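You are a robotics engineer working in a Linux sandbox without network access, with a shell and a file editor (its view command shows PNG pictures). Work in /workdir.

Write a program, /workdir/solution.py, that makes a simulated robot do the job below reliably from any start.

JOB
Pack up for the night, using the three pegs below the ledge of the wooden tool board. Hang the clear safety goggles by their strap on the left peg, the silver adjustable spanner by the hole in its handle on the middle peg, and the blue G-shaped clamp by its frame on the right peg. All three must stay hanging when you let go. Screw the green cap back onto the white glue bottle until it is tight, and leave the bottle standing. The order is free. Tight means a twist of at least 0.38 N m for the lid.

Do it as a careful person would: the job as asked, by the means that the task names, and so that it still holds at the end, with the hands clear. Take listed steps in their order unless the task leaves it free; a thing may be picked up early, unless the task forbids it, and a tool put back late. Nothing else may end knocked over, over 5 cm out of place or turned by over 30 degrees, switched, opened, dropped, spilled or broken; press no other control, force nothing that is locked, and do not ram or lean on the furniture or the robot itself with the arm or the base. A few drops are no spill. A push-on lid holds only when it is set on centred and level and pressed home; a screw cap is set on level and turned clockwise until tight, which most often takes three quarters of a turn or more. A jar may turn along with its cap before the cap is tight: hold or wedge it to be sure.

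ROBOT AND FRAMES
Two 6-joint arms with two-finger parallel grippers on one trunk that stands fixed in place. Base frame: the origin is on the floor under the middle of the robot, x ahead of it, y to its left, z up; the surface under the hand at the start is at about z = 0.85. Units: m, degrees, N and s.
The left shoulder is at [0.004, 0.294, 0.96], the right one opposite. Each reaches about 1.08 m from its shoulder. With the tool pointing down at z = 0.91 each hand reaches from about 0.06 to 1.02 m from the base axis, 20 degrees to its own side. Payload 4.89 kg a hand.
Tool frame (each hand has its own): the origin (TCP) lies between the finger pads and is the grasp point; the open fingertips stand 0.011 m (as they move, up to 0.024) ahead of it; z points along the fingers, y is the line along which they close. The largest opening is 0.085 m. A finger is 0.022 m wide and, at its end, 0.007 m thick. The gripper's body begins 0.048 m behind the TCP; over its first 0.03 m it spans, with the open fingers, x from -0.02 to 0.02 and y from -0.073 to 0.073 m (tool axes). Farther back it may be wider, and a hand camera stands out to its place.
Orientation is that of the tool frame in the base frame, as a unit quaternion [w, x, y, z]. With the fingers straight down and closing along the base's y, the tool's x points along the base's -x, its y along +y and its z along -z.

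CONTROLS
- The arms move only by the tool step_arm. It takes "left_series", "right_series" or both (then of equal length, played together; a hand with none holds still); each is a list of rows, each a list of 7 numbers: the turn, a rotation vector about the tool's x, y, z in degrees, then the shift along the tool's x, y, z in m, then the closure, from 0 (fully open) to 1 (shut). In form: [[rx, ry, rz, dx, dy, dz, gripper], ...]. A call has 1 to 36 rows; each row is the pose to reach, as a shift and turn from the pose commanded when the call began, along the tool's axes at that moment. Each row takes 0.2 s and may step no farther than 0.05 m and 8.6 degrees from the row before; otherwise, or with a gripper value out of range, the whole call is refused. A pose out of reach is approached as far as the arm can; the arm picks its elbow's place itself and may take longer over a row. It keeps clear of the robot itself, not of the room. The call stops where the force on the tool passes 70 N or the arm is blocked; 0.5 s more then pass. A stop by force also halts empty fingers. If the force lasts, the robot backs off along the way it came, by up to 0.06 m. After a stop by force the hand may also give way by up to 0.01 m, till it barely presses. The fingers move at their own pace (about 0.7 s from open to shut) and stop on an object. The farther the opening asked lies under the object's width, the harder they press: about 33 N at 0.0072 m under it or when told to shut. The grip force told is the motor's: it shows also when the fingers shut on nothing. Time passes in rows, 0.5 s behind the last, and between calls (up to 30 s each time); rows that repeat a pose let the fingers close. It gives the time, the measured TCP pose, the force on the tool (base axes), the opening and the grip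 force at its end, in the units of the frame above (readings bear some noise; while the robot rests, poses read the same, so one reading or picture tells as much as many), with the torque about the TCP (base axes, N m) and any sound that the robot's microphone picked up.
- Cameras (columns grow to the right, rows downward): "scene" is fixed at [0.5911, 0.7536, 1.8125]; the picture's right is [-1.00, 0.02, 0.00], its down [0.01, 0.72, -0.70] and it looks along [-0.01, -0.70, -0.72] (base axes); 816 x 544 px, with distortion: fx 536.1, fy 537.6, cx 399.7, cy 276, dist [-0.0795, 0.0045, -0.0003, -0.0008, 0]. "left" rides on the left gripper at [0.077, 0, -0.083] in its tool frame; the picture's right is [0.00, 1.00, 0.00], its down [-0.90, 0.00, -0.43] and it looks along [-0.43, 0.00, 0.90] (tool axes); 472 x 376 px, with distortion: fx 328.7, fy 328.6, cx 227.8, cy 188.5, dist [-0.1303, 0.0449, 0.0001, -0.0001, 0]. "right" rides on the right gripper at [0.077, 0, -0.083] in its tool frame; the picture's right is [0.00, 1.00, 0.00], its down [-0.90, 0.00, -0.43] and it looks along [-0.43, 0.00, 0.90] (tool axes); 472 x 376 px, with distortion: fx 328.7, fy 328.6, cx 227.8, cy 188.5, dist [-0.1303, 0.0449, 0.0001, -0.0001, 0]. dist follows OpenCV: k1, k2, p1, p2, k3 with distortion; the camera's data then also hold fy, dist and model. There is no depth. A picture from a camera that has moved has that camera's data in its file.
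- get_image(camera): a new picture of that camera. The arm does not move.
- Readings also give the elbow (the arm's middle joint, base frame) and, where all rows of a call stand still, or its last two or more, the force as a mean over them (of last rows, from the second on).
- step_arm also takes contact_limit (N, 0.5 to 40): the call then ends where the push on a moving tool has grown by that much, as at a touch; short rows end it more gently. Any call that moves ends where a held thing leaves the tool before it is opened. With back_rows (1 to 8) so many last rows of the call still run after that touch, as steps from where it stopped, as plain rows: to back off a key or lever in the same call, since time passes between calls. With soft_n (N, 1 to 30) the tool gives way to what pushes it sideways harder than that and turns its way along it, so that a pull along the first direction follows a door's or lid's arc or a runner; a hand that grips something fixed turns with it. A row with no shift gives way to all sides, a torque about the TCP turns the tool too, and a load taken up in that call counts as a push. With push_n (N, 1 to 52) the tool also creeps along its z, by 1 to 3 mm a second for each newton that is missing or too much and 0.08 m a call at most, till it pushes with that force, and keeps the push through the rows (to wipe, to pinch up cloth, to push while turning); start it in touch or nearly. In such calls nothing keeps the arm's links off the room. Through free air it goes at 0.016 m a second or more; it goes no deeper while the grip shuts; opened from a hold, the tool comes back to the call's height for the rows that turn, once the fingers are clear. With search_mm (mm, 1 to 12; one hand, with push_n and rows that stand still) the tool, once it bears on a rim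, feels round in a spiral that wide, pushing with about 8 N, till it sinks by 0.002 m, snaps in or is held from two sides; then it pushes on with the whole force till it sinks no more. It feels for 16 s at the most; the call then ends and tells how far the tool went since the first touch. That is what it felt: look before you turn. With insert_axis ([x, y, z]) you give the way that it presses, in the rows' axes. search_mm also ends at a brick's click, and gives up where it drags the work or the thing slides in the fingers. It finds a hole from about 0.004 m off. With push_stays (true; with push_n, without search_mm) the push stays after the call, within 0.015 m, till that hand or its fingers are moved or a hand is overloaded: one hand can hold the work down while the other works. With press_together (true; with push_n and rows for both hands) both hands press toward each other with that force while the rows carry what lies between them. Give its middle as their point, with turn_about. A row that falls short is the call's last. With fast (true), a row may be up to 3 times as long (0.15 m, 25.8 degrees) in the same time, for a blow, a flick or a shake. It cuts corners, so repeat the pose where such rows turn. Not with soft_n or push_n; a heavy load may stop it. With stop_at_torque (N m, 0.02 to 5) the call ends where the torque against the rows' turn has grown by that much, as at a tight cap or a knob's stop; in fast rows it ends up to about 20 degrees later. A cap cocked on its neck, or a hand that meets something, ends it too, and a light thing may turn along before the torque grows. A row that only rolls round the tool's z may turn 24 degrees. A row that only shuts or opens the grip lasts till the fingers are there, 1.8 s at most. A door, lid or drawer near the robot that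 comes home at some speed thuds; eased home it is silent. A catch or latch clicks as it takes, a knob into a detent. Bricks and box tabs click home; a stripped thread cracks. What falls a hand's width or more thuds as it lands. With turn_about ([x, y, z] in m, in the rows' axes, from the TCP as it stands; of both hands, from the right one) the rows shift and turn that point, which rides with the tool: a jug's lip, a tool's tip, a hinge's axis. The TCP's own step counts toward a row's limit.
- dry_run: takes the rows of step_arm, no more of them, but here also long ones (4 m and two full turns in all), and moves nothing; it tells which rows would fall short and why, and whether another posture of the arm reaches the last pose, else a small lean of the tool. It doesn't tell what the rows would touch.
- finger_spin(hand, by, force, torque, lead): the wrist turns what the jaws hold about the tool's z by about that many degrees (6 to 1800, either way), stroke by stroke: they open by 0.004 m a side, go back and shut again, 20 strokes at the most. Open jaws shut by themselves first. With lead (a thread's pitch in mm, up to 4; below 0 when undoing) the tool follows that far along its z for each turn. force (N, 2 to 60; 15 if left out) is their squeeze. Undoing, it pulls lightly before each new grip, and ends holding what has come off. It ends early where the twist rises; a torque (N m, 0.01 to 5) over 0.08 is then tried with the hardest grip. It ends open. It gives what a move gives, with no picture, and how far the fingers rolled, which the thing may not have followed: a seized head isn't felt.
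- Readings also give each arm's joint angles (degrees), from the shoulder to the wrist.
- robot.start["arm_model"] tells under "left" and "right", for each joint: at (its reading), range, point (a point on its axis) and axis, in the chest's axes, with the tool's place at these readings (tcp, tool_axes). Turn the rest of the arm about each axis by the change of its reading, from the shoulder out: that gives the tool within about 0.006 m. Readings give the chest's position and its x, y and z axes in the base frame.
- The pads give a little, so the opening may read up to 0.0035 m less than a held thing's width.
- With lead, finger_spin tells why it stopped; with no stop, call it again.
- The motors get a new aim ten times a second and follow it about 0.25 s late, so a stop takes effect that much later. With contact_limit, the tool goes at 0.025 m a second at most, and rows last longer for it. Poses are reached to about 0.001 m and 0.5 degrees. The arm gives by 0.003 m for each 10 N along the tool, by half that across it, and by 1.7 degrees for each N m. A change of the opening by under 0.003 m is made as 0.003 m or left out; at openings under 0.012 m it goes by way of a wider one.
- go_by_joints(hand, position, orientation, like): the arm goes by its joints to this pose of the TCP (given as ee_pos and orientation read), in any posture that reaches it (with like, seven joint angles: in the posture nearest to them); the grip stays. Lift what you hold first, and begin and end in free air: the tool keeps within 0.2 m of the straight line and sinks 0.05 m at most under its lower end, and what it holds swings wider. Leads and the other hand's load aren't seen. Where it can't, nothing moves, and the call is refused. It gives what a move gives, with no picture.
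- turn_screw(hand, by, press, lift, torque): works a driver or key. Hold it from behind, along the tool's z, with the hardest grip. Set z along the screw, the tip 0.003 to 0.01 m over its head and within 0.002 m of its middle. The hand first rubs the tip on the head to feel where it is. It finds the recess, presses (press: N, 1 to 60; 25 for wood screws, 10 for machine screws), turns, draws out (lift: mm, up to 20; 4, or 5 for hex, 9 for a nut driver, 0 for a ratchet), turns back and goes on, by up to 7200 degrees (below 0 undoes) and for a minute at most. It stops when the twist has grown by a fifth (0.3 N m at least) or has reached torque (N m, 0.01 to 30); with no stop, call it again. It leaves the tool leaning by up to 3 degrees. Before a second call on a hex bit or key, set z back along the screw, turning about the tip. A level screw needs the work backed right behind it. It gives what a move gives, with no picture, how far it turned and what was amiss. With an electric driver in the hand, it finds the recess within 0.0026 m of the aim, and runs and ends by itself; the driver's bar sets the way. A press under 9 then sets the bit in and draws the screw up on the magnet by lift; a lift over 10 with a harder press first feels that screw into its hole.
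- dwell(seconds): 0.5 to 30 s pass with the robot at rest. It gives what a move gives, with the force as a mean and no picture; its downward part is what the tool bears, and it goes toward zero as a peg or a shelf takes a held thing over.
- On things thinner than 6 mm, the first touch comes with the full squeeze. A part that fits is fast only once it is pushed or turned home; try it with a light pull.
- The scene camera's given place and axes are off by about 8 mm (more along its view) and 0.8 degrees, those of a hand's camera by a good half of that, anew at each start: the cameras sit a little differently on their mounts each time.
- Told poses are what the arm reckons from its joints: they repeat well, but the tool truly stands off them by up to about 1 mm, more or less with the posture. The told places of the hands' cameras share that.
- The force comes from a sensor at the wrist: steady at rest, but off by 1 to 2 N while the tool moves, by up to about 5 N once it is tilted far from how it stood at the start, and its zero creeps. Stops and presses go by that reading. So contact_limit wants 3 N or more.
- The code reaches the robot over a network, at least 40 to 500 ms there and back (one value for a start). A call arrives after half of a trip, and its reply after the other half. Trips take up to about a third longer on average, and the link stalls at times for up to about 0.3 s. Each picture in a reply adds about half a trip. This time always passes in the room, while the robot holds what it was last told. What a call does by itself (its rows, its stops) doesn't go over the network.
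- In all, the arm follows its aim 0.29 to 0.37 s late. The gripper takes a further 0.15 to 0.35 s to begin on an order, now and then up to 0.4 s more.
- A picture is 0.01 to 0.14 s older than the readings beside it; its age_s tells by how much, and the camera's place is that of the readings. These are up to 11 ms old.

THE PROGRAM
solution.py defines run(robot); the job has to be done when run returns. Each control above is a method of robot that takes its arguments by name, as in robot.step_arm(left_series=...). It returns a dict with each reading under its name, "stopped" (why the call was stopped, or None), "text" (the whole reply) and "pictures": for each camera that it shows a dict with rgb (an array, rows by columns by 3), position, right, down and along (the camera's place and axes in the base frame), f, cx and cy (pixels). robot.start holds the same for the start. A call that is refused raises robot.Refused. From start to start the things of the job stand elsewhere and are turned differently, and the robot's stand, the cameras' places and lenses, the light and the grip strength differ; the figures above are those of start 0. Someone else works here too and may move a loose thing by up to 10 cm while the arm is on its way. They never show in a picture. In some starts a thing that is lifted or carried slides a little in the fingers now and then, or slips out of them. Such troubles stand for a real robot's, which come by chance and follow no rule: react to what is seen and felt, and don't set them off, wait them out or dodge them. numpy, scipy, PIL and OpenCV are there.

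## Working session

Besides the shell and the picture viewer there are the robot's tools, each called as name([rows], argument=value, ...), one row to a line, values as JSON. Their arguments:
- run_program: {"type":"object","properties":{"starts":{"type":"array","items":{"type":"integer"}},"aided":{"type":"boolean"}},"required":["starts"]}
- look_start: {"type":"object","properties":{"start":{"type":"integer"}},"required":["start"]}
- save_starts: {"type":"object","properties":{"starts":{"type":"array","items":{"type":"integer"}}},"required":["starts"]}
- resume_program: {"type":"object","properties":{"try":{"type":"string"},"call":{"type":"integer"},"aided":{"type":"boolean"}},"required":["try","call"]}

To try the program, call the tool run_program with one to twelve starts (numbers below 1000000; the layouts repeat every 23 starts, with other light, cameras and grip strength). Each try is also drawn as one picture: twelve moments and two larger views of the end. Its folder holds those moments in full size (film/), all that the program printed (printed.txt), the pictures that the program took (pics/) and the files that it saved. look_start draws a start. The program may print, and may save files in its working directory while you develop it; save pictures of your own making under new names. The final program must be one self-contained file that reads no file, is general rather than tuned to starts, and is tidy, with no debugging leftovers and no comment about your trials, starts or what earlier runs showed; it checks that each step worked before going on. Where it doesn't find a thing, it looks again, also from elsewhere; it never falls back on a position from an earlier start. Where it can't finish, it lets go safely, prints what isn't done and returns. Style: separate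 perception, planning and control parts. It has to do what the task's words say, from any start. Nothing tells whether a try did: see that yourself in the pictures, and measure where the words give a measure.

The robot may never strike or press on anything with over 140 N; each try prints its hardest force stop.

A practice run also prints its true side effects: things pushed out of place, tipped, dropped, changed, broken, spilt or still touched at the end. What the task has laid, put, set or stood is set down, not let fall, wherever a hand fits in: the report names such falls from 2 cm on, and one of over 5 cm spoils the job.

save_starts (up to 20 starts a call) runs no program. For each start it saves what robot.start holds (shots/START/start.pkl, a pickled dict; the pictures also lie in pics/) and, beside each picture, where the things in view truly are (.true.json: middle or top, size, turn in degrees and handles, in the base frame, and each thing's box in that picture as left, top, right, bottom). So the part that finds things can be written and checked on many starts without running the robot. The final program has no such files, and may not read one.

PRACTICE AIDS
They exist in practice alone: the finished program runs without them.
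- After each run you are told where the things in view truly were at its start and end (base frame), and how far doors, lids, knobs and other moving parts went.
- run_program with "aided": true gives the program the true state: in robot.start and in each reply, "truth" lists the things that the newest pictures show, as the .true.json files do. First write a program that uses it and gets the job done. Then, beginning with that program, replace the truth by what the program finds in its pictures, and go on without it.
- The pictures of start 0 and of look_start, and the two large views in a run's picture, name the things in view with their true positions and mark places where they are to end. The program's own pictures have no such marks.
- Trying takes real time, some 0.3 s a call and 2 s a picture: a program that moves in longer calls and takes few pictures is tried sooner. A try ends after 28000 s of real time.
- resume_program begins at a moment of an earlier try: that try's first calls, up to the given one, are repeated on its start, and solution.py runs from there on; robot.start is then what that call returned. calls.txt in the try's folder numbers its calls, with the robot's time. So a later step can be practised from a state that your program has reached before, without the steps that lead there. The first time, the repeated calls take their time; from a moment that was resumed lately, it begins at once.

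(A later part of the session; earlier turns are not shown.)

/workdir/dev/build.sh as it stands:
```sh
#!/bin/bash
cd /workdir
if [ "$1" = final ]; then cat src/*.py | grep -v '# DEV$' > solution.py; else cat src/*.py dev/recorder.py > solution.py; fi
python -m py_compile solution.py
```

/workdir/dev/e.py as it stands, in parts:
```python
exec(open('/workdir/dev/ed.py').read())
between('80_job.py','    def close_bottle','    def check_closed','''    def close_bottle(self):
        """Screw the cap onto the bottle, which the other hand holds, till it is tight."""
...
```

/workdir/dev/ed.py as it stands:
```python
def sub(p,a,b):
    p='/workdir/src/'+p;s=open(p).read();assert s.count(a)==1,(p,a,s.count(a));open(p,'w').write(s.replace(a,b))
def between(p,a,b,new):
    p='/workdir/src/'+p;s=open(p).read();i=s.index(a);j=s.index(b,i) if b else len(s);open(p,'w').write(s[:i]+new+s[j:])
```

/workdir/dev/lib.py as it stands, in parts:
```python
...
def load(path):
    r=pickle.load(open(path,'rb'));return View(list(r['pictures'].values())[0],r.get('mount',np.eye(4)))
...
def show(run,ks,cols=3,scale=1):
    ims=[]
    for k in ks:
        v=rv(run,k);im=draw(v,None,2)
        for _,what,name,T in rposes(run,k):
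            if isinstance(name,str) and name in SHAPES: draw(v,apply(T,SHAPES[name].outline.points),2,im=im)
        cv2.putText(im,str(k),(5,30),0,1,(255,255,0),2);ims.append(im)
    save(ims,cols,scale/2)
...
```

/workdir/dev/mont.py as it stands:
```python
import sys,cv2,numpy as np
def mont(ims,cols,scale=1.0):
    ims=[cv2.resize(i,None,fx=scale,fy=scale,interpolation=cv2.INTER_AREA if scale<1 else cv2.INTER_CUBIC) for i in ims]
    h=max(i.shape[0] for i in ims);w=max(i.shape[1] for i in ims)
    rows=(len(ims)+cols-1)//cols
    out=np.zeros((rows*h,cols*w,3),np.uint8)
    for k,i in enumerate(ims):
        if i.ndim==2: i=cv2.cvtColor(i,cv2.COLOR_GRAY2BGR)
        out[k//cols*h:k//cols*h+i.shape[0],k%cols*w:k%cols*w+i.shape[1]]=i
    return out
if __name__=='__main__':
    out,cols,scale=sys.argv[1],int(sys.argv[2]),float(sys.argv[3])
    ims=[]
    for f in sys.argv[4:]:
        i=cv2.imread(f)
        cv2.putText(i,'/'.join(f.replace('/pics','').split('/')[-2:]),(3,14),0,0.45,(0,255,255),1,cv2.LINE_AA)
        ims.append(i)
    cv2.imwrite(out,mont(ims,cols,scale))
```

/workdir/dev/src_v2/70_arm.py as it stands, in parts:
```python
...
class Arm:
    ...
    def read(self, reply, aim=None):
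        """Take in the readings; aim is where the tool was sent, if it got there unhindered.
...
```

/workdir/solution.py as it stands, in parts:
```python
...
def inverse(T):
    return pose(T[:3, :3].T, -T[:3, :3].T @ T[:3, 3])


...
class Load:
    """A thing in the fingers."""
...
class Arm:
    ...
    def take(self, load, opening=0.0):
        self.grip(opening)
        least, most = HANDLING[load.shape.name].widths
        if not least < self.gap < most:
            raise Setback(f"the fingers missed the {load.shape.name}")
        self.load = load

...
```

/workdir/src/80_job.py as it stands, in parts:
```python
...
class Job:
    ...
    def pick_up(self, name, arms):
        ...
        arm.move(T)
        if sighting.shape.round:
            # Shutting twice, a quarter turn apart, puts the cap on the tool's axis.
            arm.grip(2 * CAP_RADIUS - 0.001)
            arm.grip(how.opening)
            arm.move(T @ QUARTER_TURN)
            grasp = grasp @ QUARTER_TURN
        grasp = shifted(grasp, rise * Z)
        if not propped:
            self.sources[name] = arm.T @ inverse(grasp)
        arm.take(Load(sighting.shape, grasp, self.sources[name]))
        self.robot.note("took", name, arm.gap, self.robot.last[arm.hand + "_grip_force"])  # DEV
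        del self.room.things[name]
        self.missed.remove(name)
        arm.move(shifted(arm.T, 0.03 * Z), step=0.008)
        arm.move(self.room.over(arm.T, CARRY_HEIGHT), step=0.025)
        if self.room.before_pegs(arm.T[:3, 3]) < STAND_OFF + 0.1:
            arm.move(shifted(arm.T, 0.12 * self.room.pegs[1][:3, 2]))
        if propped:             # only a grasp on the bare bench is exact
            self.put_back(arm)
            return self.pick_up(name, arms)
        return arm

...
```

run_program(starts=[809,810,811,812,813,814], aided=true)

```text
start 809: the program ran to its end; ended at 2257 s after 758 calls; force stops 0; side effects: glue brush tipped; goggles on the floor; glue brush was pushed out of place; adjustable spanner was dropped, not set down; g clamp was dropped, not set down; picture: runs/041_start809/film.png
truly, at the start (base frame, m): g clamp middle [0.388, -0.41, 0.863], turned 119.0 degrees; right peg top [1.01, -0.25, 1.229], turned -90.0 degrees; adjustable spanner middle [0.431, -0.034, 0.858], turned -80.0 degrees; middle peg top [1.01, 0.0, 1.229], turned -90.0 degrees; safety goggles middle [0.357, 0.239, 0.887], turned -100.0 degrees; left peg top [1.01, 0.25, 1.229], turned -90.0 degrees; glue bottle middle [0.339, -0.055, 0.934], turned -93.0 degrees; lid middle [0.33, -0.2, 0.858], turned -90.0 degrees
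truly, at the end (base frame, m): g clamp middle [1.01, -0.245, 1.154], turned 87.0 degrees; right peg top [1.01, -0.25, 1.229], turned -90.0 degrees; adjustable spanner middle [0.633, 0.031, 0.877], turned -122.0 degrees; middle peg top [1.01, 0.0, 1.229], turned -90.0 degrees; safety goggles middle [-0.444, 0.439, 0.019], turned -172.0 degrees; left peg top [1.01, 0.25, 1.229], turned -90.0 degrees; glue bottle middle [0.31, -0.055, 0.934], turned -92.0 degrees; left dowel middle [0.62, 0.45, 0.898], slid to 0.0 (shut 0.0, open 0.014); right dowel middle [0.62, 0.31, 0.898], slid to 0.0 (shut 0.0, open 0.014); oak rail middle [0.57, -0.45, 0.865], turned -97.0 degrees; drill feed lever middle [0.724, 0.672, 1.376], turned to -0.0 degrees (shut 0.0, open 100.0); dowelled rail middle [0.62, 0.38, 0.87], turned -90.0 degrees; drill guard middle [0.652, 0.752, 1.189], turned to 0.0 degrees (shut 0.0, open 100.0); drill chuck middle [0.7, 0.75, 1.192], turned to 0.0 degrees (shut 0.0, open 360.0); drill quill middle [0.7, 0.75, 1.284], slid to -0.0 (shut 0.0, open 0.06); walnut offcut middle [0.38, 0.57, 0.862], turned -90.0 degrees
truly, parts that move: right dowel slides from 0 (shut) to 14 (open) mm: 0 at the start, 0 to 0 on the way, 0 at the end; left dowel slides from 0 (shut) to 14 (open) mm: 0 at the start, 0 to 0 on the way, 0 at the end; drill feed lever turns from 0 (shut) to 100 (open) degrees: -0 at the start, -0 to -0 on the way, -0 at the end; drill guard turns from 0 (shut) to 100 (open) degrees: 0 at the start, 0 to 0 on the way, 0 at the end; drill chuck turns from 0 (shut) to 360 (open) degrees: 0 at the start, 0 to 0 on the way, 0 at the end; drill quill slides from 0 (shut) to 60 (open) mm: -0 at the start, -0 to -0 on the way, -0 at the end; left bench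 drawer slides from 0 (shut) to 360 (open) mm: 0 at the start, 0 to 0 on the way, 0 at the end; middle bench drawer slides from 0 (shut) to 360 (open) mm: 0 at the start, 0 to 0 on the way, 0 at the end
Setback: the goggles slipped out of the fingers.
Setback: there is no sign of the goggles.
Setback: there is no sign of the goggles.
Setback: there is no sign of the goggles.
Setback: there is no sign of the goggles.
Setback: there is no sign of the goggles.
Setback: there is no sign of the goggles.
Setback: there is no sign of the goggles.
Setback: there is no sign of the goggles.
Setback: there is no sign of the goggles.
RESULT goggles there is no sign of the goggles
Setback: there is no sign of the spanner.
Setback: there is no sign of the spanner.
Setback: there is no sign of the spanner.
Setback: there is no sign of the spanner.
Setback: there is no sign of the spanner.
RESULT spanner there is no sign of the spanner
RESULT clamp None

start 810: the program ran to its end; ended at 759 s after 373 calls; force stops 0; side effects: goggles was dropped, not set down; adjustable spanner was dropped, not set down; g clamp was dropped, not set down; picture: runs/041_start810/film.png
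truly, at the start (base frame, m): g clamp middle [0.39, -0.39, 0.863], turned 123.0 degrees; adjustable spanner middle [0.43, -0.07, 0.858], turned -90.0 degrees; safety goggles middle [0.344, 0.163, 0.887], turned 83.0 degrees; glue bottle middle [0.48, -0.21, 0.934], turned -90.0 degrees; lid middle [0.33, -0.2, 0.858], turned -90.0 degrees
truly, at the end (base frame, m): g clamp middle [1.007, -0.256, 1.154], turned -96.0 degrees; adjustable spanner middle [0.982, -0.001, 1.134], turned 177.0 degrees; safety goggles middle [1.006, 0.25, 1.151], turned -97.0 degrees; glue bottle middle [0.48, -0.21, 0.934], turned -90.0 degrees; right dowel middle [0.62, 0.31, 0.898], slid to 0.0 (shut 0.0, open 0.014); drill stop button middle [0.635, 0.734, 1.325], slid to -0.0 (shut 0.0, open 0.004); drill feed lever middle [0.724, 0.672, 1.376], turned to -0.0 degrees (shut 0.0, open 100.0); oak rail middle [0.587, -0.45, 0.865], turned -95.0 degrees; dowelled rail middle [0.62, 0.38, 0.87], turned -90.0 degrees; drill guard middle [0.652, 0.752, 1.189], turned to 0.0 degrees (shut 0.0, open 100.0); drill quill middle [0.7, 0.75, 1.284], slid to -0.0 (shut 0.0, open 0.06); drill chuck middle [0.7, 0.75, 1.192], turned to 0.0 degrees (shut 0.0, open 360.0); glue brush middle [0.662, -0.424, 0.857], turned -87.0 degrees; walnut offcut middle [0.38, 0.57, 0.862], turned -90.0 degrees; ash offcut middle [0.315, 0.54, 0.862], turned -60.0 degrees; walnut block middle [0.48, 0.63, 0.867], turned -96.0 degrees
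truly, parts that move: right dowel slides from 0 (shut) to 14 (open) mm: 0 at the start, 0 to 0 on the way, 0 at the end; left dowel slides from 0 (shut) to 14 (open) mm: 0 at the start, 0 to 0 on the way, 0 at the end; drill stop button slides from 0 (shut) to 4 (open) mm: -0 at the start, -0 to -0 on the way, -0 at the end; drill feed lever turns from 0 (shut) to 100 (open) degrees: -0 at the start, -0 to -0 on the way, -0 at the end; drill guard turns from 0 (shut) to 100 (open) degrees: 0 at the start, 0 to 0 on the way, 0 at the end; drill chuck turns from 0 (shut) to 360 (open) degrees: 0 at the start, 0 to 0 on the way, 0 at the end; drill quill slides from 0 (shut) to 60 (open) mm: -0 at the start, -0 to -0 on the way, -0 at the end; middle bench drawer slides from 0 (shut) to 360 (open) mm: 0 at the start, 0 to 0 on the way, 0 at the end
Setback: the fingers did not get down round the goggles.
RESULT goggles None
RESULT spanner None
Setback: the fingers did not get down round the clamp.
Setback: the fingers did not get down round the clamp.
Setback: the fingers did not get down round the clamp.
Setback: the fingers did not get down round the clamp.
RESULT clamp None

start 811: the program ran to its end; ended at 1114 s after 392 calls; force stops 0; side effects: goggles was dropped, not set down; g clamp was dropped, not set down; adjustable spanner was dropped, not set down; picture: runs/041_start811/film.png
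truly, at the start (base frame, m): g clamp middle [0.321, -0.343, 0.863], turned 48.0 degrees; adjustable spanner middle [0.393, -0.079, 0.858], turned 167.0 degrees; safety goggles middle [0.322, 0.129, 0.887], turned 178.0 degrees; glue bottle middle [0.48, -0.21, 0.934], turned -90.0 degrees
truly, at the end (base frame, m): g clamp middle [0.991, -0.244, 1.156], turned 93.0 degrees; adjustable spanner middle [0.72, 0.015, 0.869], turned -161.0 degrees; safety goggles middle [0.888, -0.03, 0.908], turned -82.0 degrees; glue bottle middle [0.479, -0.193, 0.934], turned -72.0 degrees; left dowel middle [0.62, 0.45, 0.898], slid to 0.0 (shut 0.0, open 0.014); right dowel middle [0.62, 0.31, 0.898], slid to 0.0 (shut 0.0, open 0.014); drill stop button middle [0.635, 0.734, 1.325], slid to -0.0 (shut 0.0, open 0.004); oak rail middle [0.57, -0.45, 0.865], turned -97.0 degrees; drill feed lever middle [0.724, 0.672, 1.376], turned to -0.0 degrees (shut 0.0, open 100.0); dowelled rail middle [0.62, 0.38, 0.87], turned -90.0 degrees; drill guard middle [0.652, 0.752, 1.189], turned to 0.0 degrees (shut 0.0, open 100.0); drill quill middle [0.7, 0.75, 1.284], slid to -0.0 (shut 0.0, open 0.06); drill chuck middle [0.7, 0.75, 1.192], turned to 0.0 degrees (shut 0.0, open 360.0); glue brush middle [0.67, -0.43, 0.857], turned -90.0 degrees; walnut offcut middle [0.38, 0.57, 0.862], turned -90.0 degrees; ash offcut middle [0.315, 0.54, 0.862], turned -60.0 degrees
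truly, parts that move: right dowel slides from 0 (shut) to 14 (open) mm: 0 at the start, 0 to 0 on the way, 0 at the end; left dowel slides from 0 (shut) to 14 (open) mm: 0 at the start, 0 to 0 on the way, 0 at the end; drill stop button slides from 0 (shut) to 4 (open) mm: -0 at the start, -0 to -0 on the way, -0 at the end; drill feed lever turns from 0 (shut) to 100 (open) degrees: -0 at the start, -0 to -0 on the way, -0 at the end; drill guard turns from 0 (shut) to 100 (open) degrees: 0 at the start, 0 to 0 on the way, 0 at the end; drill chuck turns from 0 (shut) to 360 (open) degrees: 0 at the start, 0 to 0 on the way, 0 at the end; drill quill slides from 0 (shut) to 60 (open) mm: -0 at the start, -0 to -0 on the way, -0 at the end
Setback: neither hand can get at the goggles.
Setback: neither hand can get at the goggles.
Setback: neither hand can get at the goggles.
Setback: neither hand can get at the goggles.
Setback: neither hand can get at the goggles.
RESULT goggles neither hand can get at the goggles
Setback: there is no sign of the spanner.
Setback: there is no sign of the spanner.
Setback: there is no sign of the spanner.
Setback: there is no sign of the spanner.
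Setback: there is no sign of the spanner.
RESULT spanner there is no sign of the spanner
RESULT clamp None

start 812: the program ran to its end; ended at 1853 s after 659 calls; force stops 0; side effects: stamp tipped; glue pot was pushed out of place; stamp was pushed out of place; adjustable spanner was dropped, not set down; goggles was dropped, not set down; g clamp was dropped, not set down; picture: runs/041_start812/film.png
truly, at the start (base frame, m): g clamp middle [0.316, -0.347, 0.863], turned 122.0 degrees; right peg top [0.96, -0.25, 1.229], turned -90.0 degrees; adjustable spanner middle [0.341, -0.01, 0.858], turned 34.0 degrees; middle peg top [0.96, 0.0, 1.229], turned -90.0 degrees; safety goggles middle [0.291, 0.269, 0.887], turned 165.0 degrees; left peg top [0.96, 0.25, 1.229], turned -90.0 degrees; glue bottle middle [0.376, -0.17, 0.934], turned -52.0 degrees; lid middle [0.28, -0.2, 0.858], turned -90.0 degrees
truly, at the end (base frame, m): g clamp middle [0.689, -0.447, 0.864], turned -83.0 degrees; right peg top [0.96, -0.25, 1.229], turned -90.0 degrees; adjustable spanner middle [0.593, -0.054, 0.867], turned 172.0 degrees; middle peg top [0.96, 0.0, 1.229], turned -90.0 degrees; safety goggles middle [0.837, 0.089, 0.928], turned 147.0 degrees; left peg top [0.96, 0.25, 1.229], turned -90.0 degrees; glue bottle middle [0.376, -0.198, 0.934], turned -52.0 degrees; left dowel middle [0.57, 0.45, 0.898], slid to 0.0 (shut 0.0, open 0.014); right dowel middle [0.57, 0.31, 0.898], slid to 0.0 (shut 0.0, open 0.014); drill feed lever middle [0.674, 0.672, 1.376], turned to -0.0 degrees (shut 0.0, open 100.0); drill stop button middle [0.585, 0.734, 1.325], slid to -0.0 (shut 0.0, open 0.004); dowelled rail middle [0.57, 0.38, 0.87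], turned -90.0 degrees; drill guard middle [0.602, 0.752, 1.189], turned to 0.0 degrees (shut 0.0, open 100.0); oak rail middle [0.52, -0.45, 0.865], turned -97.0 degrees; glue brush middle [0.662, -0.44, 0.857], turned -74.0 degrees; walnut board middle [0.552, -0.19, 0.861], turned -79.0 degrees
truly, parts that move: right dowel slides from 0 (shut) to 14 (open) mm: 0 at the start, 0 to 0 on the way, 0 at the end; left dowel slides from 0 (shut) to 14 (open) mm: 0 at the start, 0 to 0 on the way, 0 at the end; drill feed lever turns from 0 (shut) to 100 (open) degrees: -0 at the start, -0 to -0 on the way, -0 at the end; drill stop button slides from 0 (shut) to 4 (open) mm: -0 at the start, -0 to -0 on the way, -0 at the end; drill guard turns from 0 (shut) to 100 (open) degrees: 0 at the start, 0 to 0 on the way, 0 at the end; charger contacts slides from 0 (shut) to 4 (open) mm: -0 at the start, -0 to -0 on the way, -0 at the end
Setback: there is no sign of the goggles.
Setback: there is no sign of the goggles.
Setback: there is no sign of the goggles.
Setback: there is no sign of the goggles.
Setback: the left arm was stopped in row 16 (left hand): the arm was blocked (forearm on the robot's body); the commanded pose is now the measured one.
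RESULT goggles the left arm was stopped in row 16 (left hand): the arm was blocked (forearm on the robot's body); the commanded pose is now the measured one
Setback: there is no sign of the spanner.
Setback: there is no sign of the spanner.
Setback: there is no sign of the spanner.
Setback: there is no sign of the spanner.
Setback: there is no sign of the spanner.
RESULT spanner there is no sign of the spanner
Setback: the fingers did not get down round the clamp.
Setback: the fingers did not get down round the clamp.
Setback: the fingers did not get down round the clamp.
Setback: the fingers did not get down round the clamp.
Setback: the fingers did not get down round the clamp.
RESULT clamp the fingers did not get down round the clamp

start 813: the program ran to its end; ended at 1966 s after 646 calls; force stops 0; side effects: g clamp was dropped, not set down; goggles was dropped, not set down; adjustable spanner was dropped, not set down; picture: runs/041_start813/film.png
truly, at the start (base frame, m): g clamp middle [0.408, -0.422, 0.863], turned 91.0 degrees; right peg top [1.01, -0.3, 1.229], turned -90.0 degrees; adjustable spanner middle [0.447, -0.134, 0.858], turned -112.0 degrees; middle peg top [1.01, -0.05, 1.229], turned -90.0 degrees; safety goggles middle [0.364, 0.188, 0.887], turned 5.0 degrees; left peg top [1.01, 0.2, 1.229], turned -90.0 degrees; glue bottle middle [0.325, -0.168, 0.934], turned -176.0 degrees; lid middle [0.33, -0.25, 0.858], turned -90.0 degrees
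truly, at the end (base frame, m): g clamp middle [0.798, -0.462, 0.887], turned -176.0 degrees; right peg top [1.01, -0.3, 1.229], turned -90.0 degrees; adjustable spanner middle [0.676, 0.003, 0.868], turned -85.0 degrees; middle peg top [1.01, -0.05, 1.229], turned -90.0 degrees; safety goggles middle [0.526, 0.194, 0.928], turned 175.0 degrees; glue bottle middle [0.325, -0.168, 0.934], turned -176.0 degrees; drill guard middle [0.652, 0.702, 1.189], turned to 0.0 degrees (shut 0.0, open 100.0); drill feed lever middle [0.724, 0.622, 1.376], turned to -0.0 degrees (shut 0.0, open 100.0); left dowel middle [0.62, 0.4, 0.898], slid to 0.0 (shut 0.0, open 0.014); drill chuck middle [0.7, 0.7, 1.192], turned to 0.0 degrees (shut 0.0, open 360.0); drill quill middle [0.7, 0.7, 1.284], slid to -0.0 (shut 0.0, open 0.06); right dowel middle [0.621, 0.26, 0.898], slid to 0.0 (shut 0.0, open 0.014); oak rail middle [0.57, -0.5, 0.865], turned -97.0 degrees; dowelled rail middle [0.62, 0.33, 0.87], turned -90.0 degrees; walnut board middle [0.6, -0.24, 0.861], turned -82.0 degrees; lid middle [0.33, -0.25, 0.858], turned -90.0 degrees
truly, parts that move: right dowel slides from 0 (shut) to 14 (open) mm: 0 at the start, 0 to 0 on the way, 0 at the end; left dowel slides from 0 (shut) to 14 (open) mm: 0 at the start, 0 to 0 on the way, 0 at the end; left bench drawer slides from 0 (shut) to 360 (open) mm: 0 at the start, 0 to 0 on the way, 0 at the end; drill belt lid turns from 0 (shut) to 105 (open) degrees: -0 at the start, -0 to -0 on the way, -0 at the end; middle bench drawer slides from 0 (shut) to 360 (open) mm: 0 at the start, 0 to 0 on the way, 0 at the end; drill guard turns from 0 (shut) to 100 (open) degrees: 0 at the start, 0 to 0 on the way, 0 at the end; drill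 feed lever turns from 0 (shut) to 100 (open) degrees: -0 at the start, -0 to -0 on the way, -0 at the end; drill chuck turns from 0 (shut) to 360 (open) degrees: 0 at the start, 0 to 0 on the way, 0 at the end
Setback: there is no sign of the goggles.
Setback: there is no sign of the goggles.
Setback: there is no sign of the goggles.
Setback: there is no sign of the goggles.
Setback: there is no sign of the goggles.
RESULT goggles there is no sign of the goggles
Setback: there is no sign of the spanner.
Setback: there is no sign of the spanner.
Setback: there is no sign of the spanner.
Setback: there is no sign of the spanner.
Setback: there is no sign of the spanner.
RESULT spanner there is no sign of the spanner
Setback: the fingers did not get down round the clamp.
Setback: the fingers did not get down round the clamp.
Setback: the fingers did not get down round the clamp.
Setback: the fingers did not get down round the clamp.
Setback: the fingers did not get down round the clamp.
RESULT clamp the fingers did not get down round the clamp

start 814: the program ran to its end; ended at 1620 s after 584 calls; force stops 2, the hardest at 92 N; side effects: g clamp was dropped, not set down; goggles was dropped, not set down; adjustable spanner was dropped, not set down; picture: runs/041_start814/film.png
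truly, at the start (base frame, m): g clamp middle [0.345, -0.437, 0.863], turned -86.0 degrees; adjustable spanner middle [0.396, -0.067, 0.858], turned -143.0 degrees; safety goggles middle [0.38, 0.195, 0.887], turned -26.0 degrees; glue bottle middle [0.48, -0.26, 0.934], turned -90.0 degrees; lid middle [0.33, -0.25, 0.858], turned -90.0 degrees
truly, at the end (base frame, m): g clamp middle [0.844, -0.482, 0.868], turned -140.0 degrees; adjustable spanner middle [0.67, -0.096, 0.871], turned -156.0 degrees; safety goggles middle [0.289, 0.074, 0.928], turned -116.0 degrees; glue bottle middle [0.48, -0.26, 0.934], turned -90.0 degrees; left dowel middle [0.62, 0.4, 0.898], slid to 0.0 (shut 0.0, open 0.014); right dowel middle [0.62, 0.26, 0.898], slid to 0.0 (shut 0.0, open 0.014); oak rail middle [0.569, -0.5, 0.865], turned -97.0 degrees; dowelled rail middle [0.62, 0.33, 0.87], turned -90.0 degrees; walnut board middle [0.6, -0.24, 0.861], turned -82.0 degrees; glue brush middle [0.67, -0.48, 0.857], turned -90.0 degrees; lid middle [0.33, -0.25, 0.858], turned -90.0 degrees; glue pot middle [0.733, -0.436, 0.873], turned -83.0 degrees
truly, parts that move: right dowel slides from 0 (shut) to 14 (open) mm: 0 at the start, 0 to 0 on the way, 0 at the end; left dowel slides from 0 (shut) to 14 (open) mm: 0 at the start, 0 to 0 on the way, 0 at the end; drill chuck turns from 0 (shut) to 360 (open) degrees: 0 at the start, 0 to 0 on the way, 0 at the end; sanding disc turns from 0 (shut) to 360 (open) degrees: 0 at the start, 0 to 0 on the way, 0 at the end
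Setback: the goggles slipped out of the fingers.
Setback: there is no sign of the goggles.
Setback: there is no sign of the goggles.
Setback: there is no sign of the goggles.
Setback: there is no sign of the goggles.
Setback: there is no sign of the goggles.
RESULT goggles there is no sign of the goggles
Setback: the left arm was stopped in row 4 (left hand): the force on the tool passed its limit at 92 N (the readings are from after the stop); the commanded pose is now the measured one.
Setback: the left arm was stopped in row 4 (left hand): the force on the tool passed its limit at 81 N (the readings are from after the stop); the commanded pose is now the measured one.
Setback: there is no sign of the spanner.
Setback: there is no sign of the spanner.
Setback: there is no sign of the spanner.
Setback: there is no sign of the spanner.
Setback: there is no sign of the spanner.
RESULT spanner there is no sign of the spanner
Setback: neither hand can get at the clamp.
Setback: neither hand can get at the clamp.
Setback: neither hand can get at the clamp.
Setback: neither hand can get at the clamp.
Setback: neither hand can get at the clamp.
RESULT clamp neither hand can get at the clamp
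```

```bash
cd /workdir; for s in 809 814; do echo == $s; grep -v higher runs/041_start$s/log.txt | sed -n '/took goggles/,$p' | head -14 | cut -c1-140; done; echo; grep -v higher runs/041_start814/log.txt | grep -B9 -A8 "limit at 92" | cut -c1-150; echo; grep -v higher runs/041_start812/log.txt | grep -B6 -m1 "forearm" | cut -c1-150; sed -n 52,57p runs/041_start809/calls.txt;  sed -n 52,57p runs/041_start814/calls.txt
```

```text
== 809
c64 t144 v26 took goggles 0.0044 37.5000
c65 t146 v26    truth safety goggles [379. 180. 917. -94.   1.]
c66 t148 v26    truth safety goggles [319. 390. 937. 154. 124.]
c66 t148 v26    stopped stopped in row 10 (left hand): the held thing left the tool; the commanded pose is now the measured one
c66 t148 v26    sound thud
c66 t148 v26 SETBACK the goggles slipped out of the fingers
c67 t150 v26    truth safety goggles [168. 249. 816.  90.  42.]
c68 t151 v26    truth safety goggles [-455.  421.   27.  178.  151.]
c68 t151 v26    sound thud, thud, thud
c69 t153 v26    truth safety goggles [-444.  439.   19. -172.  154.]
c74 t157 v29 found goggles 0.5101 False @[0.4278 0.0097 0.8599] -176.0
c91 t198 v37 found goggles 0.4899 False @[ 0.4505 -0.3878  0.8599] -19.1
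c109 t252 v45 found goggles 0.5972 False @[0.8771 0.2558 0.8599] -150.1
c109 t252 v45 SETBACK there is no sign of the goggles
== 814
c53 t117 v21 took goggles 0.0043 32.1000
c54 t118 v21    truth safety goggles [377. 193. 891. -29.   3.]
c55 t121 v21    truth safety goggles [226.  47. 847. -98.  53.]
c55 t121 v21    stopped stopped in row 12 (left hand): the held thing left the tool; the commanded pose is now the measured one
c55 t121 v21    sound thud
c55 t121 v21 SETBACK the goggles slipped out of the fingers
c56 t122 v21    truth safety goggles [227.  54. 846. -92.  53.]
c64 t134 v24 found goggles 0.8031 False @[0.2844 0.0854 0.8596] 25.1
c64 t134 v24 plan goggles left 0.0915 True
c67 t143 v25 still goggles 1.0000 0.0071 @[0.2931 0.0604 0.8596] 5.4
c69 t145 v26 still goggles 0.9565 0.0040 @[0.2898 0.0531 0.8596] -0.2
c71 t147 v27 still goggles 0.9600 0.0053 @[0.2887 0.0457 0.8596] -2.4
c73 t152 v27 touch goggles True False [-0.0002 -0.0001 -0.0001]
c75 t155 v27    truth safety goggles [208.  40. 902. -85.  35.]

c275 t722 v111 found goggles 0.4565 False @[ 0.3108 -0.4567  0.8596] 5.9
c293 t773 v119 found goggles 0.5059 False @[ 0.7596 -0.4825  0.8596] 147.6
c293 t773 v119 SETBACK there is no sign of the goggles
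c293 t773 v119 RESULT goggles there is no sign of the goggles
c298 t813 v120 still bottle 1.0000 0.0015 @[ 0.4807 -0.2609  0.8496] 0.0
c298 t813 v120 plan spanner left 0.1167 True
c302 t821 v121 still spanner 0.9242 0.0013 @[ 0.4719 -0.0136  0.8546] 36.9
c304 t823 v122 still spanner 0.8808 0.0006 @[ 0.471  -0.0129  0.8546] 37.3
c305 t825 v122    truth safety goggles [ 347.    6.  928. -108.   89.]
c305 t825 v122    stopped stopped in row 4 (left hand): the force on the tool passed its limit at 92 N (the readings are from after the stop); the com
c305 t825 v122 SETBACK the left arm was stopped in row 4 (left hand): the force on the tool passed its limit at 92 N (the readings are from after the 
c311 t836 v123 still bottle 1.0000 0.0001 @[ 0.4806 -0.2608  0.8496] 0.0
c311 t836 v123 plan spanner left 0.1168 True
c315 t844 v124 still spanner 0.9194 0.0004 @[ 0.4718 -0.0137  0.8546] 36.9
c317 t846 v125 still spanner 0.8716 0.0000 @[ 0.4712 -0.0128  0.8546] 37.4
c318 t848 v125    truth safety goggles [ 288.   72.  930. -115.   90.]
c318 t848 v125    stopped stopped in row 4 (left hand): the force on the tool passed its limit at 81 N (the readings are from after the stop); the com
c318 t848 v125 SETBACK the left arm was stopped in row 4 (left hand): the force on the tool passed its limit at 81 N (the readings are from after the 
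c324 t860 v126 still bottle 1.0000 0.0001 @[ 0.4805 -0.2609  0.8496] 0.0

c186 t493 v78 SETBACK there is no sign of the goggles
c195 t533 v81 found goggles 0.2559 False @[0.5801 0.0908 0.8597] -165.0
c212 t572 v89 found goggles 0.4935 False @[ 0.376  -0.3174  0.8597] -14.3
c230 t625 v97 found goggles 0.5439 False @[ 0.7129 -0.3313  0.8597] 29.8
c230 t625 v97 SETBACK there is no sign of the goggles
c239 t665 v100 found goggles 0.2282 False @[0.5499 0.1092 0.8597] 76.0
c240 t685 v100    stopped stopped in row 16 (left hand): the arm was blocked (forearm on the robot's body); the commanded pose is now the measured one
52 124.3 s step_arm
53 124.6 s get_image
54 130.2 s step_arm
55 131.2 s step_arm
56 131.4 s get_image
57 133.9 s step_arm
52 115.3 s step_arm
53 116.8 s step_arm
54 118.2 s step_arm
55 121.2 s step_arm
56 122.0 s step_arm
57 123.5 s step_arm
```

```bash
cd /workdir; grep -v higher runs/041_start814/log.txt | sed -n '/took goggles/,$p' | sed -n 14,28p | cut -c1-140; python - <<'E'
exec(open('dev/lib.py').read())
show('041_start814',[21,22,23,25,27,28,29,121,122],3,0.8)
E
for r in 031_start792; do sed -n '/took goggles/,$p' runs/$r/log.txt | head -8 | cut -c1-130; done
```

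```text
c75 t155 v27    truth safety goggles [208.  40. 902. -85.  35.]
c75 t155 v27 took goggles 0.0043 31.8000
c76 t156 v27    truth safety goggles [208.  40. 932. -85.  35.]
c77 t159 v27    truth safety goggles [ 206.   40. 1225.  -83.   33.]
c78 t161 v27    truth safety goggles [ 394.   -1. 1182.  -81.   45.]
c78 t161 v27 DROP goggles 0.2686 [ 0.4676 -0.0569  1.1838] [ 0.3429 -0.2005 -0.9177]
c79 t163 v27    truth safety goggles [ 356.   -3.  929. -108.   89.]
c79 t163 v27    sound thud
c87 t178 v30 found goggles 0.4683 False @[0.3191 0.0387 0.8596] 139.4
c105 t214 v38 found goggles 0.5226 False @[0.2495 0.3038 0.8596] -7.6
c123 t264 v46 found goggles 0.5494 False @[ 0.7945 -0.4139  0.8596] -3.0
c123 t264 v46 SETBACK there is no sign of the goggles
c131 t304 v49 found goggles 0.6079 False @[ 0.3478 -0.0808  0.8596] -91.1
c149 t342 v57 found goggles 0.5394 False @[0.431  0.0439 0.8596] 61.3
c165 t391 v64 found goggles 0.6004 False @[ 0.7924 -0.4217  0.8596] -10.5
c64 t131 v26 took goggles 0.0053 32.1000
c65 t132 v26    truth safety goggles [347. 279. 917. -65.   1.]
c66 t134 v26    truth safety goggles [376. 319. 887. -75.   1.]
c66 t134 v26    stopped stopped in row 5 (left hand): the held thing left the tool; the commanded pose is now the measured one
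c66 t134 v26 SETBACK the goggles slipped out of the fingers
c75 t143 v29 found goggles 1.1232 False @[0.4458 0.3364 0.8605] 14.0
c75 t143 v29 plan goggles left 0.2126 True
c78 t149 v30 still goggles 1.0000 0.0004 @[0.4461 0.3358 0.8605] 13.0
```

View /workdir/v/a.png

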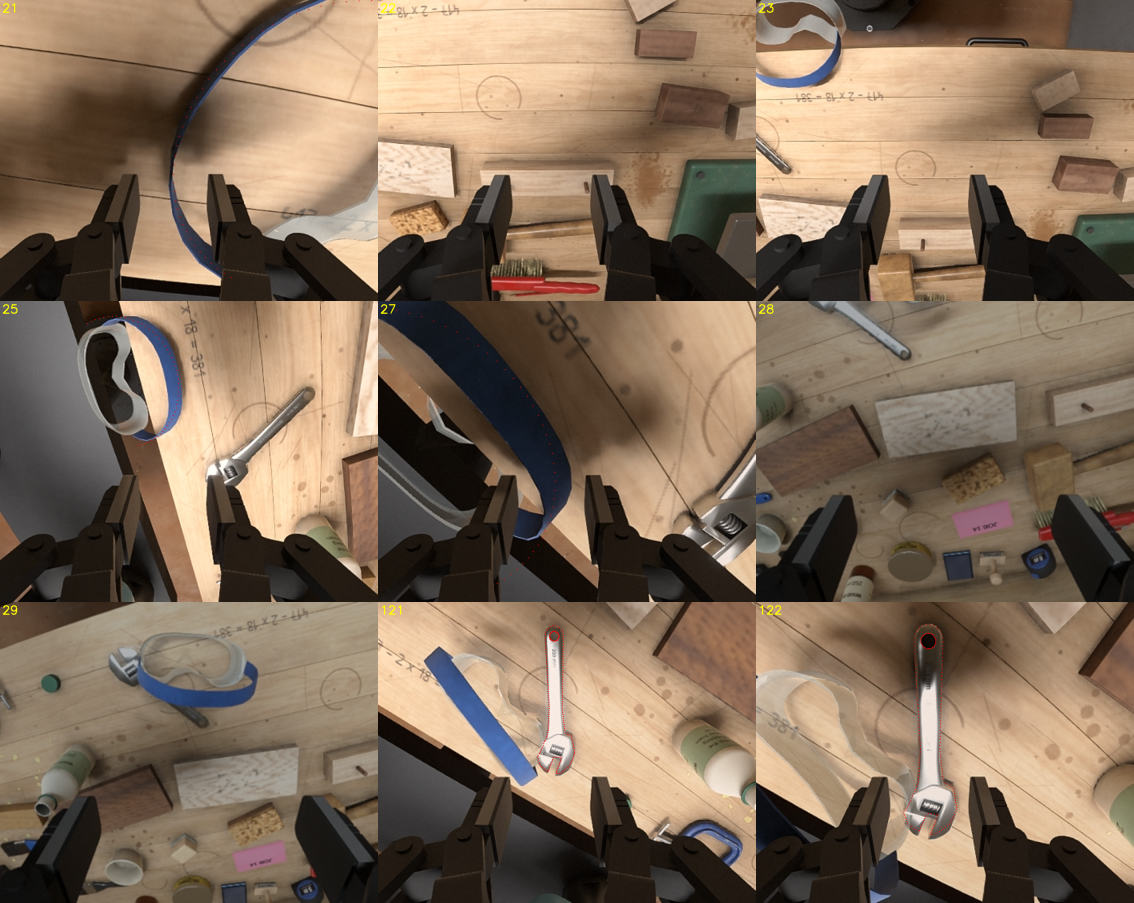

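```bash
cd /workdir; python - <<'E'
exec(open('/workdir/dev/ed.py').read())
sub('80_job.py','''        if not propped:
            self.sources[name] = arm.T @ inverse(grasp)
        arm.take(Load(sighting.shape, grasp, self.sources[name]))
''','''        arm.take(Load(sighting.shape, grasp,
                      self.sources[name] if propped else arm.T @ inverse(grasp)))
''')
sub('80_job.py','''        self.missed.remove(name)
''','''        self.missed.remove(name)
        self.sources[name] = arm.load.source
''')
E
cat src/50_kinematics.py | sed -n '1,200p'; sed -n 236,243p runs/041_start812/calls.txt; dev/build.sh; cat >> solution.py <<'E'

def run(robot):
    for k in ("left_joint angles", "left_ee_pos", "left_orientation", "left_elbow", "right_joint angles", "right_ee_pos"): print(k, robot.start[k])
E
```

```text
# ======================================================================================
# Planning: the arms and the room they take
# ======================================================================================

OPEN = 0.085
PARK = np.array([-15, -10, 85, 75, 90, 0.0])        # joint angles, out of the other arm's way
WRIST_BEHIND_TCP = 0.242


def fingertips(gap):
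    """How far ahead of the TCP the fingertips stand at an opening."""
    return 0.011 + 0.057 * (np.sqrt(1 - ((gap / 2 - 0.005) / 0.057) ** 2) - 0.755)


def hand_balls(gap):
    """The room that the gripper and its camera take, in the tool's frame."""
    y, tip = gap / 2, fingertips(gap)
    finger = np.r_[*[beads([(x, y + 0.005, tip - 0.006), (x, y + 0.007, tip - 0.035)], 0.008)
                     for x in (-0.005, 0.005)],
                   beads([(0, y + 0.016, tip - 0.05), (0, 0.054, -0.075)], 0.019)]
    return np.r_[finger, finger * [1, -1, 1, 1],
                 beads([(0, -0.018, -0.068), (0, 0.018, -0.068)], 0.022),
                 beads([(0, 0, -0.115), (0, 0, -0.2)], 0.04, 0.5),
                 beads([(-0.044, 0, -0.094), (-0.044, 0, -0.108)], 0.021),
                 beads([(0.05, 0, -0.118), (0.08, 0, -0.099)], (0.012, 0.02))]


def apart(some, others):
    """The least distance between two sets of balls."""
    if not len(some) or not len(others):
        return np.inf
    return (cdist(some[:, :3], others[:, :3]) - some[:, 3:] - others[:, 3]).min()


class Kinematics:
    """Forward and inverse kinematics of one arm, from the robot's own arm model."""

    MOVING = [0, 1, 3, 4, 5, 6]
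    SEEDS = [(0, 10, 110, 120, 90, 0), (0, 30, 90, 200, 90, 0), (30, 30, 90, 110, 30, 0)]

    def __init__(self, start, hand):
        model = start["arm_model"][hand]
        chest = pose(np.array(start["chest axes"]).T, start["chest position"])
        self.zero = np.array(model["at"])[self.MOVING]
        self.limits = np.array(model["range"], float)[self.MOVING] + [2.5, -2.5]
        self.limits[2, 0], self.limits[4] = 14, (15, 165)       # away from the singular postures
        self.points = apply(chest, np.array(model["point"])[self.MOVING])
        self.axes = [unit(chest[:3, :3] @ model["axis"][i]) for i in self.MOVING]
        axes = np.array(model["tool_axes"])
        self.tool = chest @ frame(axes[2], axes[0], model["tcp"])

    def chain(self, q):
        """The tool's pose, and a point on each joint's axis with that axis."""
        R, t, points, axes = np.eye(3), np.zeros(3), [], []
        for point, axis, angle in zip(self.points, self.axes, np.radians(q - self.zero)):
            points.append(R @ point + t)
            axes.append(R @ axis)
            turn = cv2.Rodrigues(axis * angle)[0]
            t, R = t + R @ (point - turn @ point), R @ turn
        return pose(R, t) @ self.tool, np.array(points), np.array(axes)

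    def forward(self, q):
        return self.chain(q)[0]

    def solve(self, T, seed):
        """The joint angles nearest to the seed that reach T, limits aside, or None."""
        q = np.array(seed, float)
        for _ in range(30):
            F, points, axes = self.chain(q)
            error = np.r_[T[:3, 3] - F[:3, 3], 0.3 * rotvec(T[:3, :3] @ F[:3, :3].T)]
            if np.linalg.norm(error) < 1e-4:
                return q
            J = np.r_[np.cross(axes, F[:3, 3] - points).T, 0.3 * axes.T]
            step = J.T @ np.linalg.solve(J @ J.T + 1e-5 * np.eye(6), error)
            q += np.degrees(step) * min(1.0, 0.3 / np.abs(step).max())
        return None

    def allows(self, q, slack=0):
        low, high = self.limits.T
        return q is not None and ((q > low - slack) & (q < high + slack)).all()

    def reach(self, T, slack=0):
        """Joint angles that reach T and pass the limits by no more than slack, or None."""
        for seed in np.array(self.SEEDS, float):
            F, _, axes = self.chain(seed)
            seed[5] = np.degrees(rotvec(T[:3, :3] @ F[:3, :3].T) @ axes[5])
            q = self.solve(T, seed)
            if q is not None:
                middle = self.limits.mean(1)
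                q = (q - middle + 180) % 360 - 180 + middle
                if self.allows(q, slack):
                    return q
        return None

    def follow(self, poses, step=0.025):
        """Joint angles along straight lines through the poses; None if they lead out of reach."""
        path = [self.reach(poses[0])]
        for A, B in zip(poses, poses[1:]):
            for T in straight(A, B, step, 10):
                if not self.allows(path[-1]):
                    return None
                path.append(self.solve(T, path[-1]))
        return path if self.allows(path[-1]) else None

    def balls(self, q, carried):
        """The room taken by the upper arm, by the forearm and wrist, and by what is carried."""
        T, (base, shoulder, elbow, forearm, wrist, flange), _ = self.chain(q)
        centre = apply(T, [0, 0, -WRIST_BEHIND_TCP])
        upper = beads([base - 0.1 * Z, base, shoulder, elbow + shoulder - base, elbow], 0.066)
        lower = beads([elbow, forearm, wrist, wrist + 0.2 * (wrist - centre), centre,
                       centre + 0.2 * (centre - flange), flange + 0.2 * (centre - flange)], 0.047)
        return upper, lower, placed(T, carried)
236 663.3 s step_arm
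237 663.5 s get_image
238 665.2 s step_arm
239 665.4 s get_image
240 684.8 s step_arm
241 685.7 s step_arm
242 686.7 s step_arm
243 689.8 s step_arm
```

resume_program(try="041_start812", call=240, aided=true)

```text
start 812: the program ran to its end; ended at 685 s after 0 calls; force stops 0; side effects: stamp tipped; stamp was pushed out of place; picture: runs/042_start812/film.png
truly, at the start (base frame, m): g clamp middle [0.316, -0.347, 0.863], turned 122.0 degrees; right peg top [0.96, -0.25, 1.229], turned -90.0 degrees; adjustable spanner middle [0.341, -0.01, 0.858], turned 34.0 degrees; middle peg top [0.96, 0.0, 1.229], turned -90.0 degrees; safety goggles middle [0.291, 0.269, 0.887], turned 165.0 degrees; left peg top [0.96, 0.25, 1.229], turned -90.0 degrees; glue bottle middle [0.376, -0.17, 0.934], turned -52.0 degrees; lid middle [0.28, -0.2, 0.858], turned -90.0 degrees
truly, at the end (base frame, m): g clamp middle [0.316, -0.347, 0.863], turned 122.0 degrees; right peg top [0.96, -0.25, 1.229], turned -90.0 degrees; adjustable spanner middle [0.341, -0.01, 0.858], turned 34.0 degrees; middle peg top [0.96, 0.0, 1.229], turned -90.0 degrees; safety goggles middle [0.837, 0.089, 0.928], turned 147.0 degrees; left peg top [0.96, 0.25, 1.229], turned -90.0 degrees; glue bottle middle [0.376, -0.17, 0.934], turned -52.0 degrees; oak rail middle [0.52, -0.45, 0.865], turned -97.0 degrees; ash offcut middle [0.265, 0.54, 0.862], turned -60.0 degrees; glue brush middle [0.62, -0.43, 0.857], turned -90.0 degrees; glue pot middle [0.7, -0.39, 0.873], turned -90.0 degrees; walnut offcut middle [0.33, 0.57, 0.862], turned -90.0 degrees; walnut board middle [0.55, -0.19, 0.861], turned -82.0 degrees
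truly, parts that move: right dowel slides from 0 (shut) to 14 (open) mm: 0 at the start, 0 to 0 on the way, 0 at the end; left dowel slides from 0 (shut) to 14 (open) mm: 0 at the start, 0 to 0 on the way, 0 at the end; drill feed lever turns from 0 (shut) to 100 (open) degrees: -0 at the start, -0 to -0 on the way, -0 at the end; drill stop button slides from 0 (shut) to 4 (open) mm: -0 at the start, -0 to -0 on the way, -0 at the end; drill guard turns from 0 (shut) to 100 (open) degrees: 0 at the start, 0 to 0 on the way, 0 at the end
left_joint angles [-63.1, -55.2, 0.0, 101.3, 46.3, 89.5, -48.2]
left_ee_pos [0.1969, 0.389, 1.233]
left_orientation [0.004, -0.13, 0.992, -0.001]
left_elbow [-0.0909, 0.1059, 1.2029]
right_joint angles [-14.9, -10.0, 0.0, 85.0, 75.1, 90.2, 0.1]
right_ee_pos [0.486, -0.3954, 1.2381]
```

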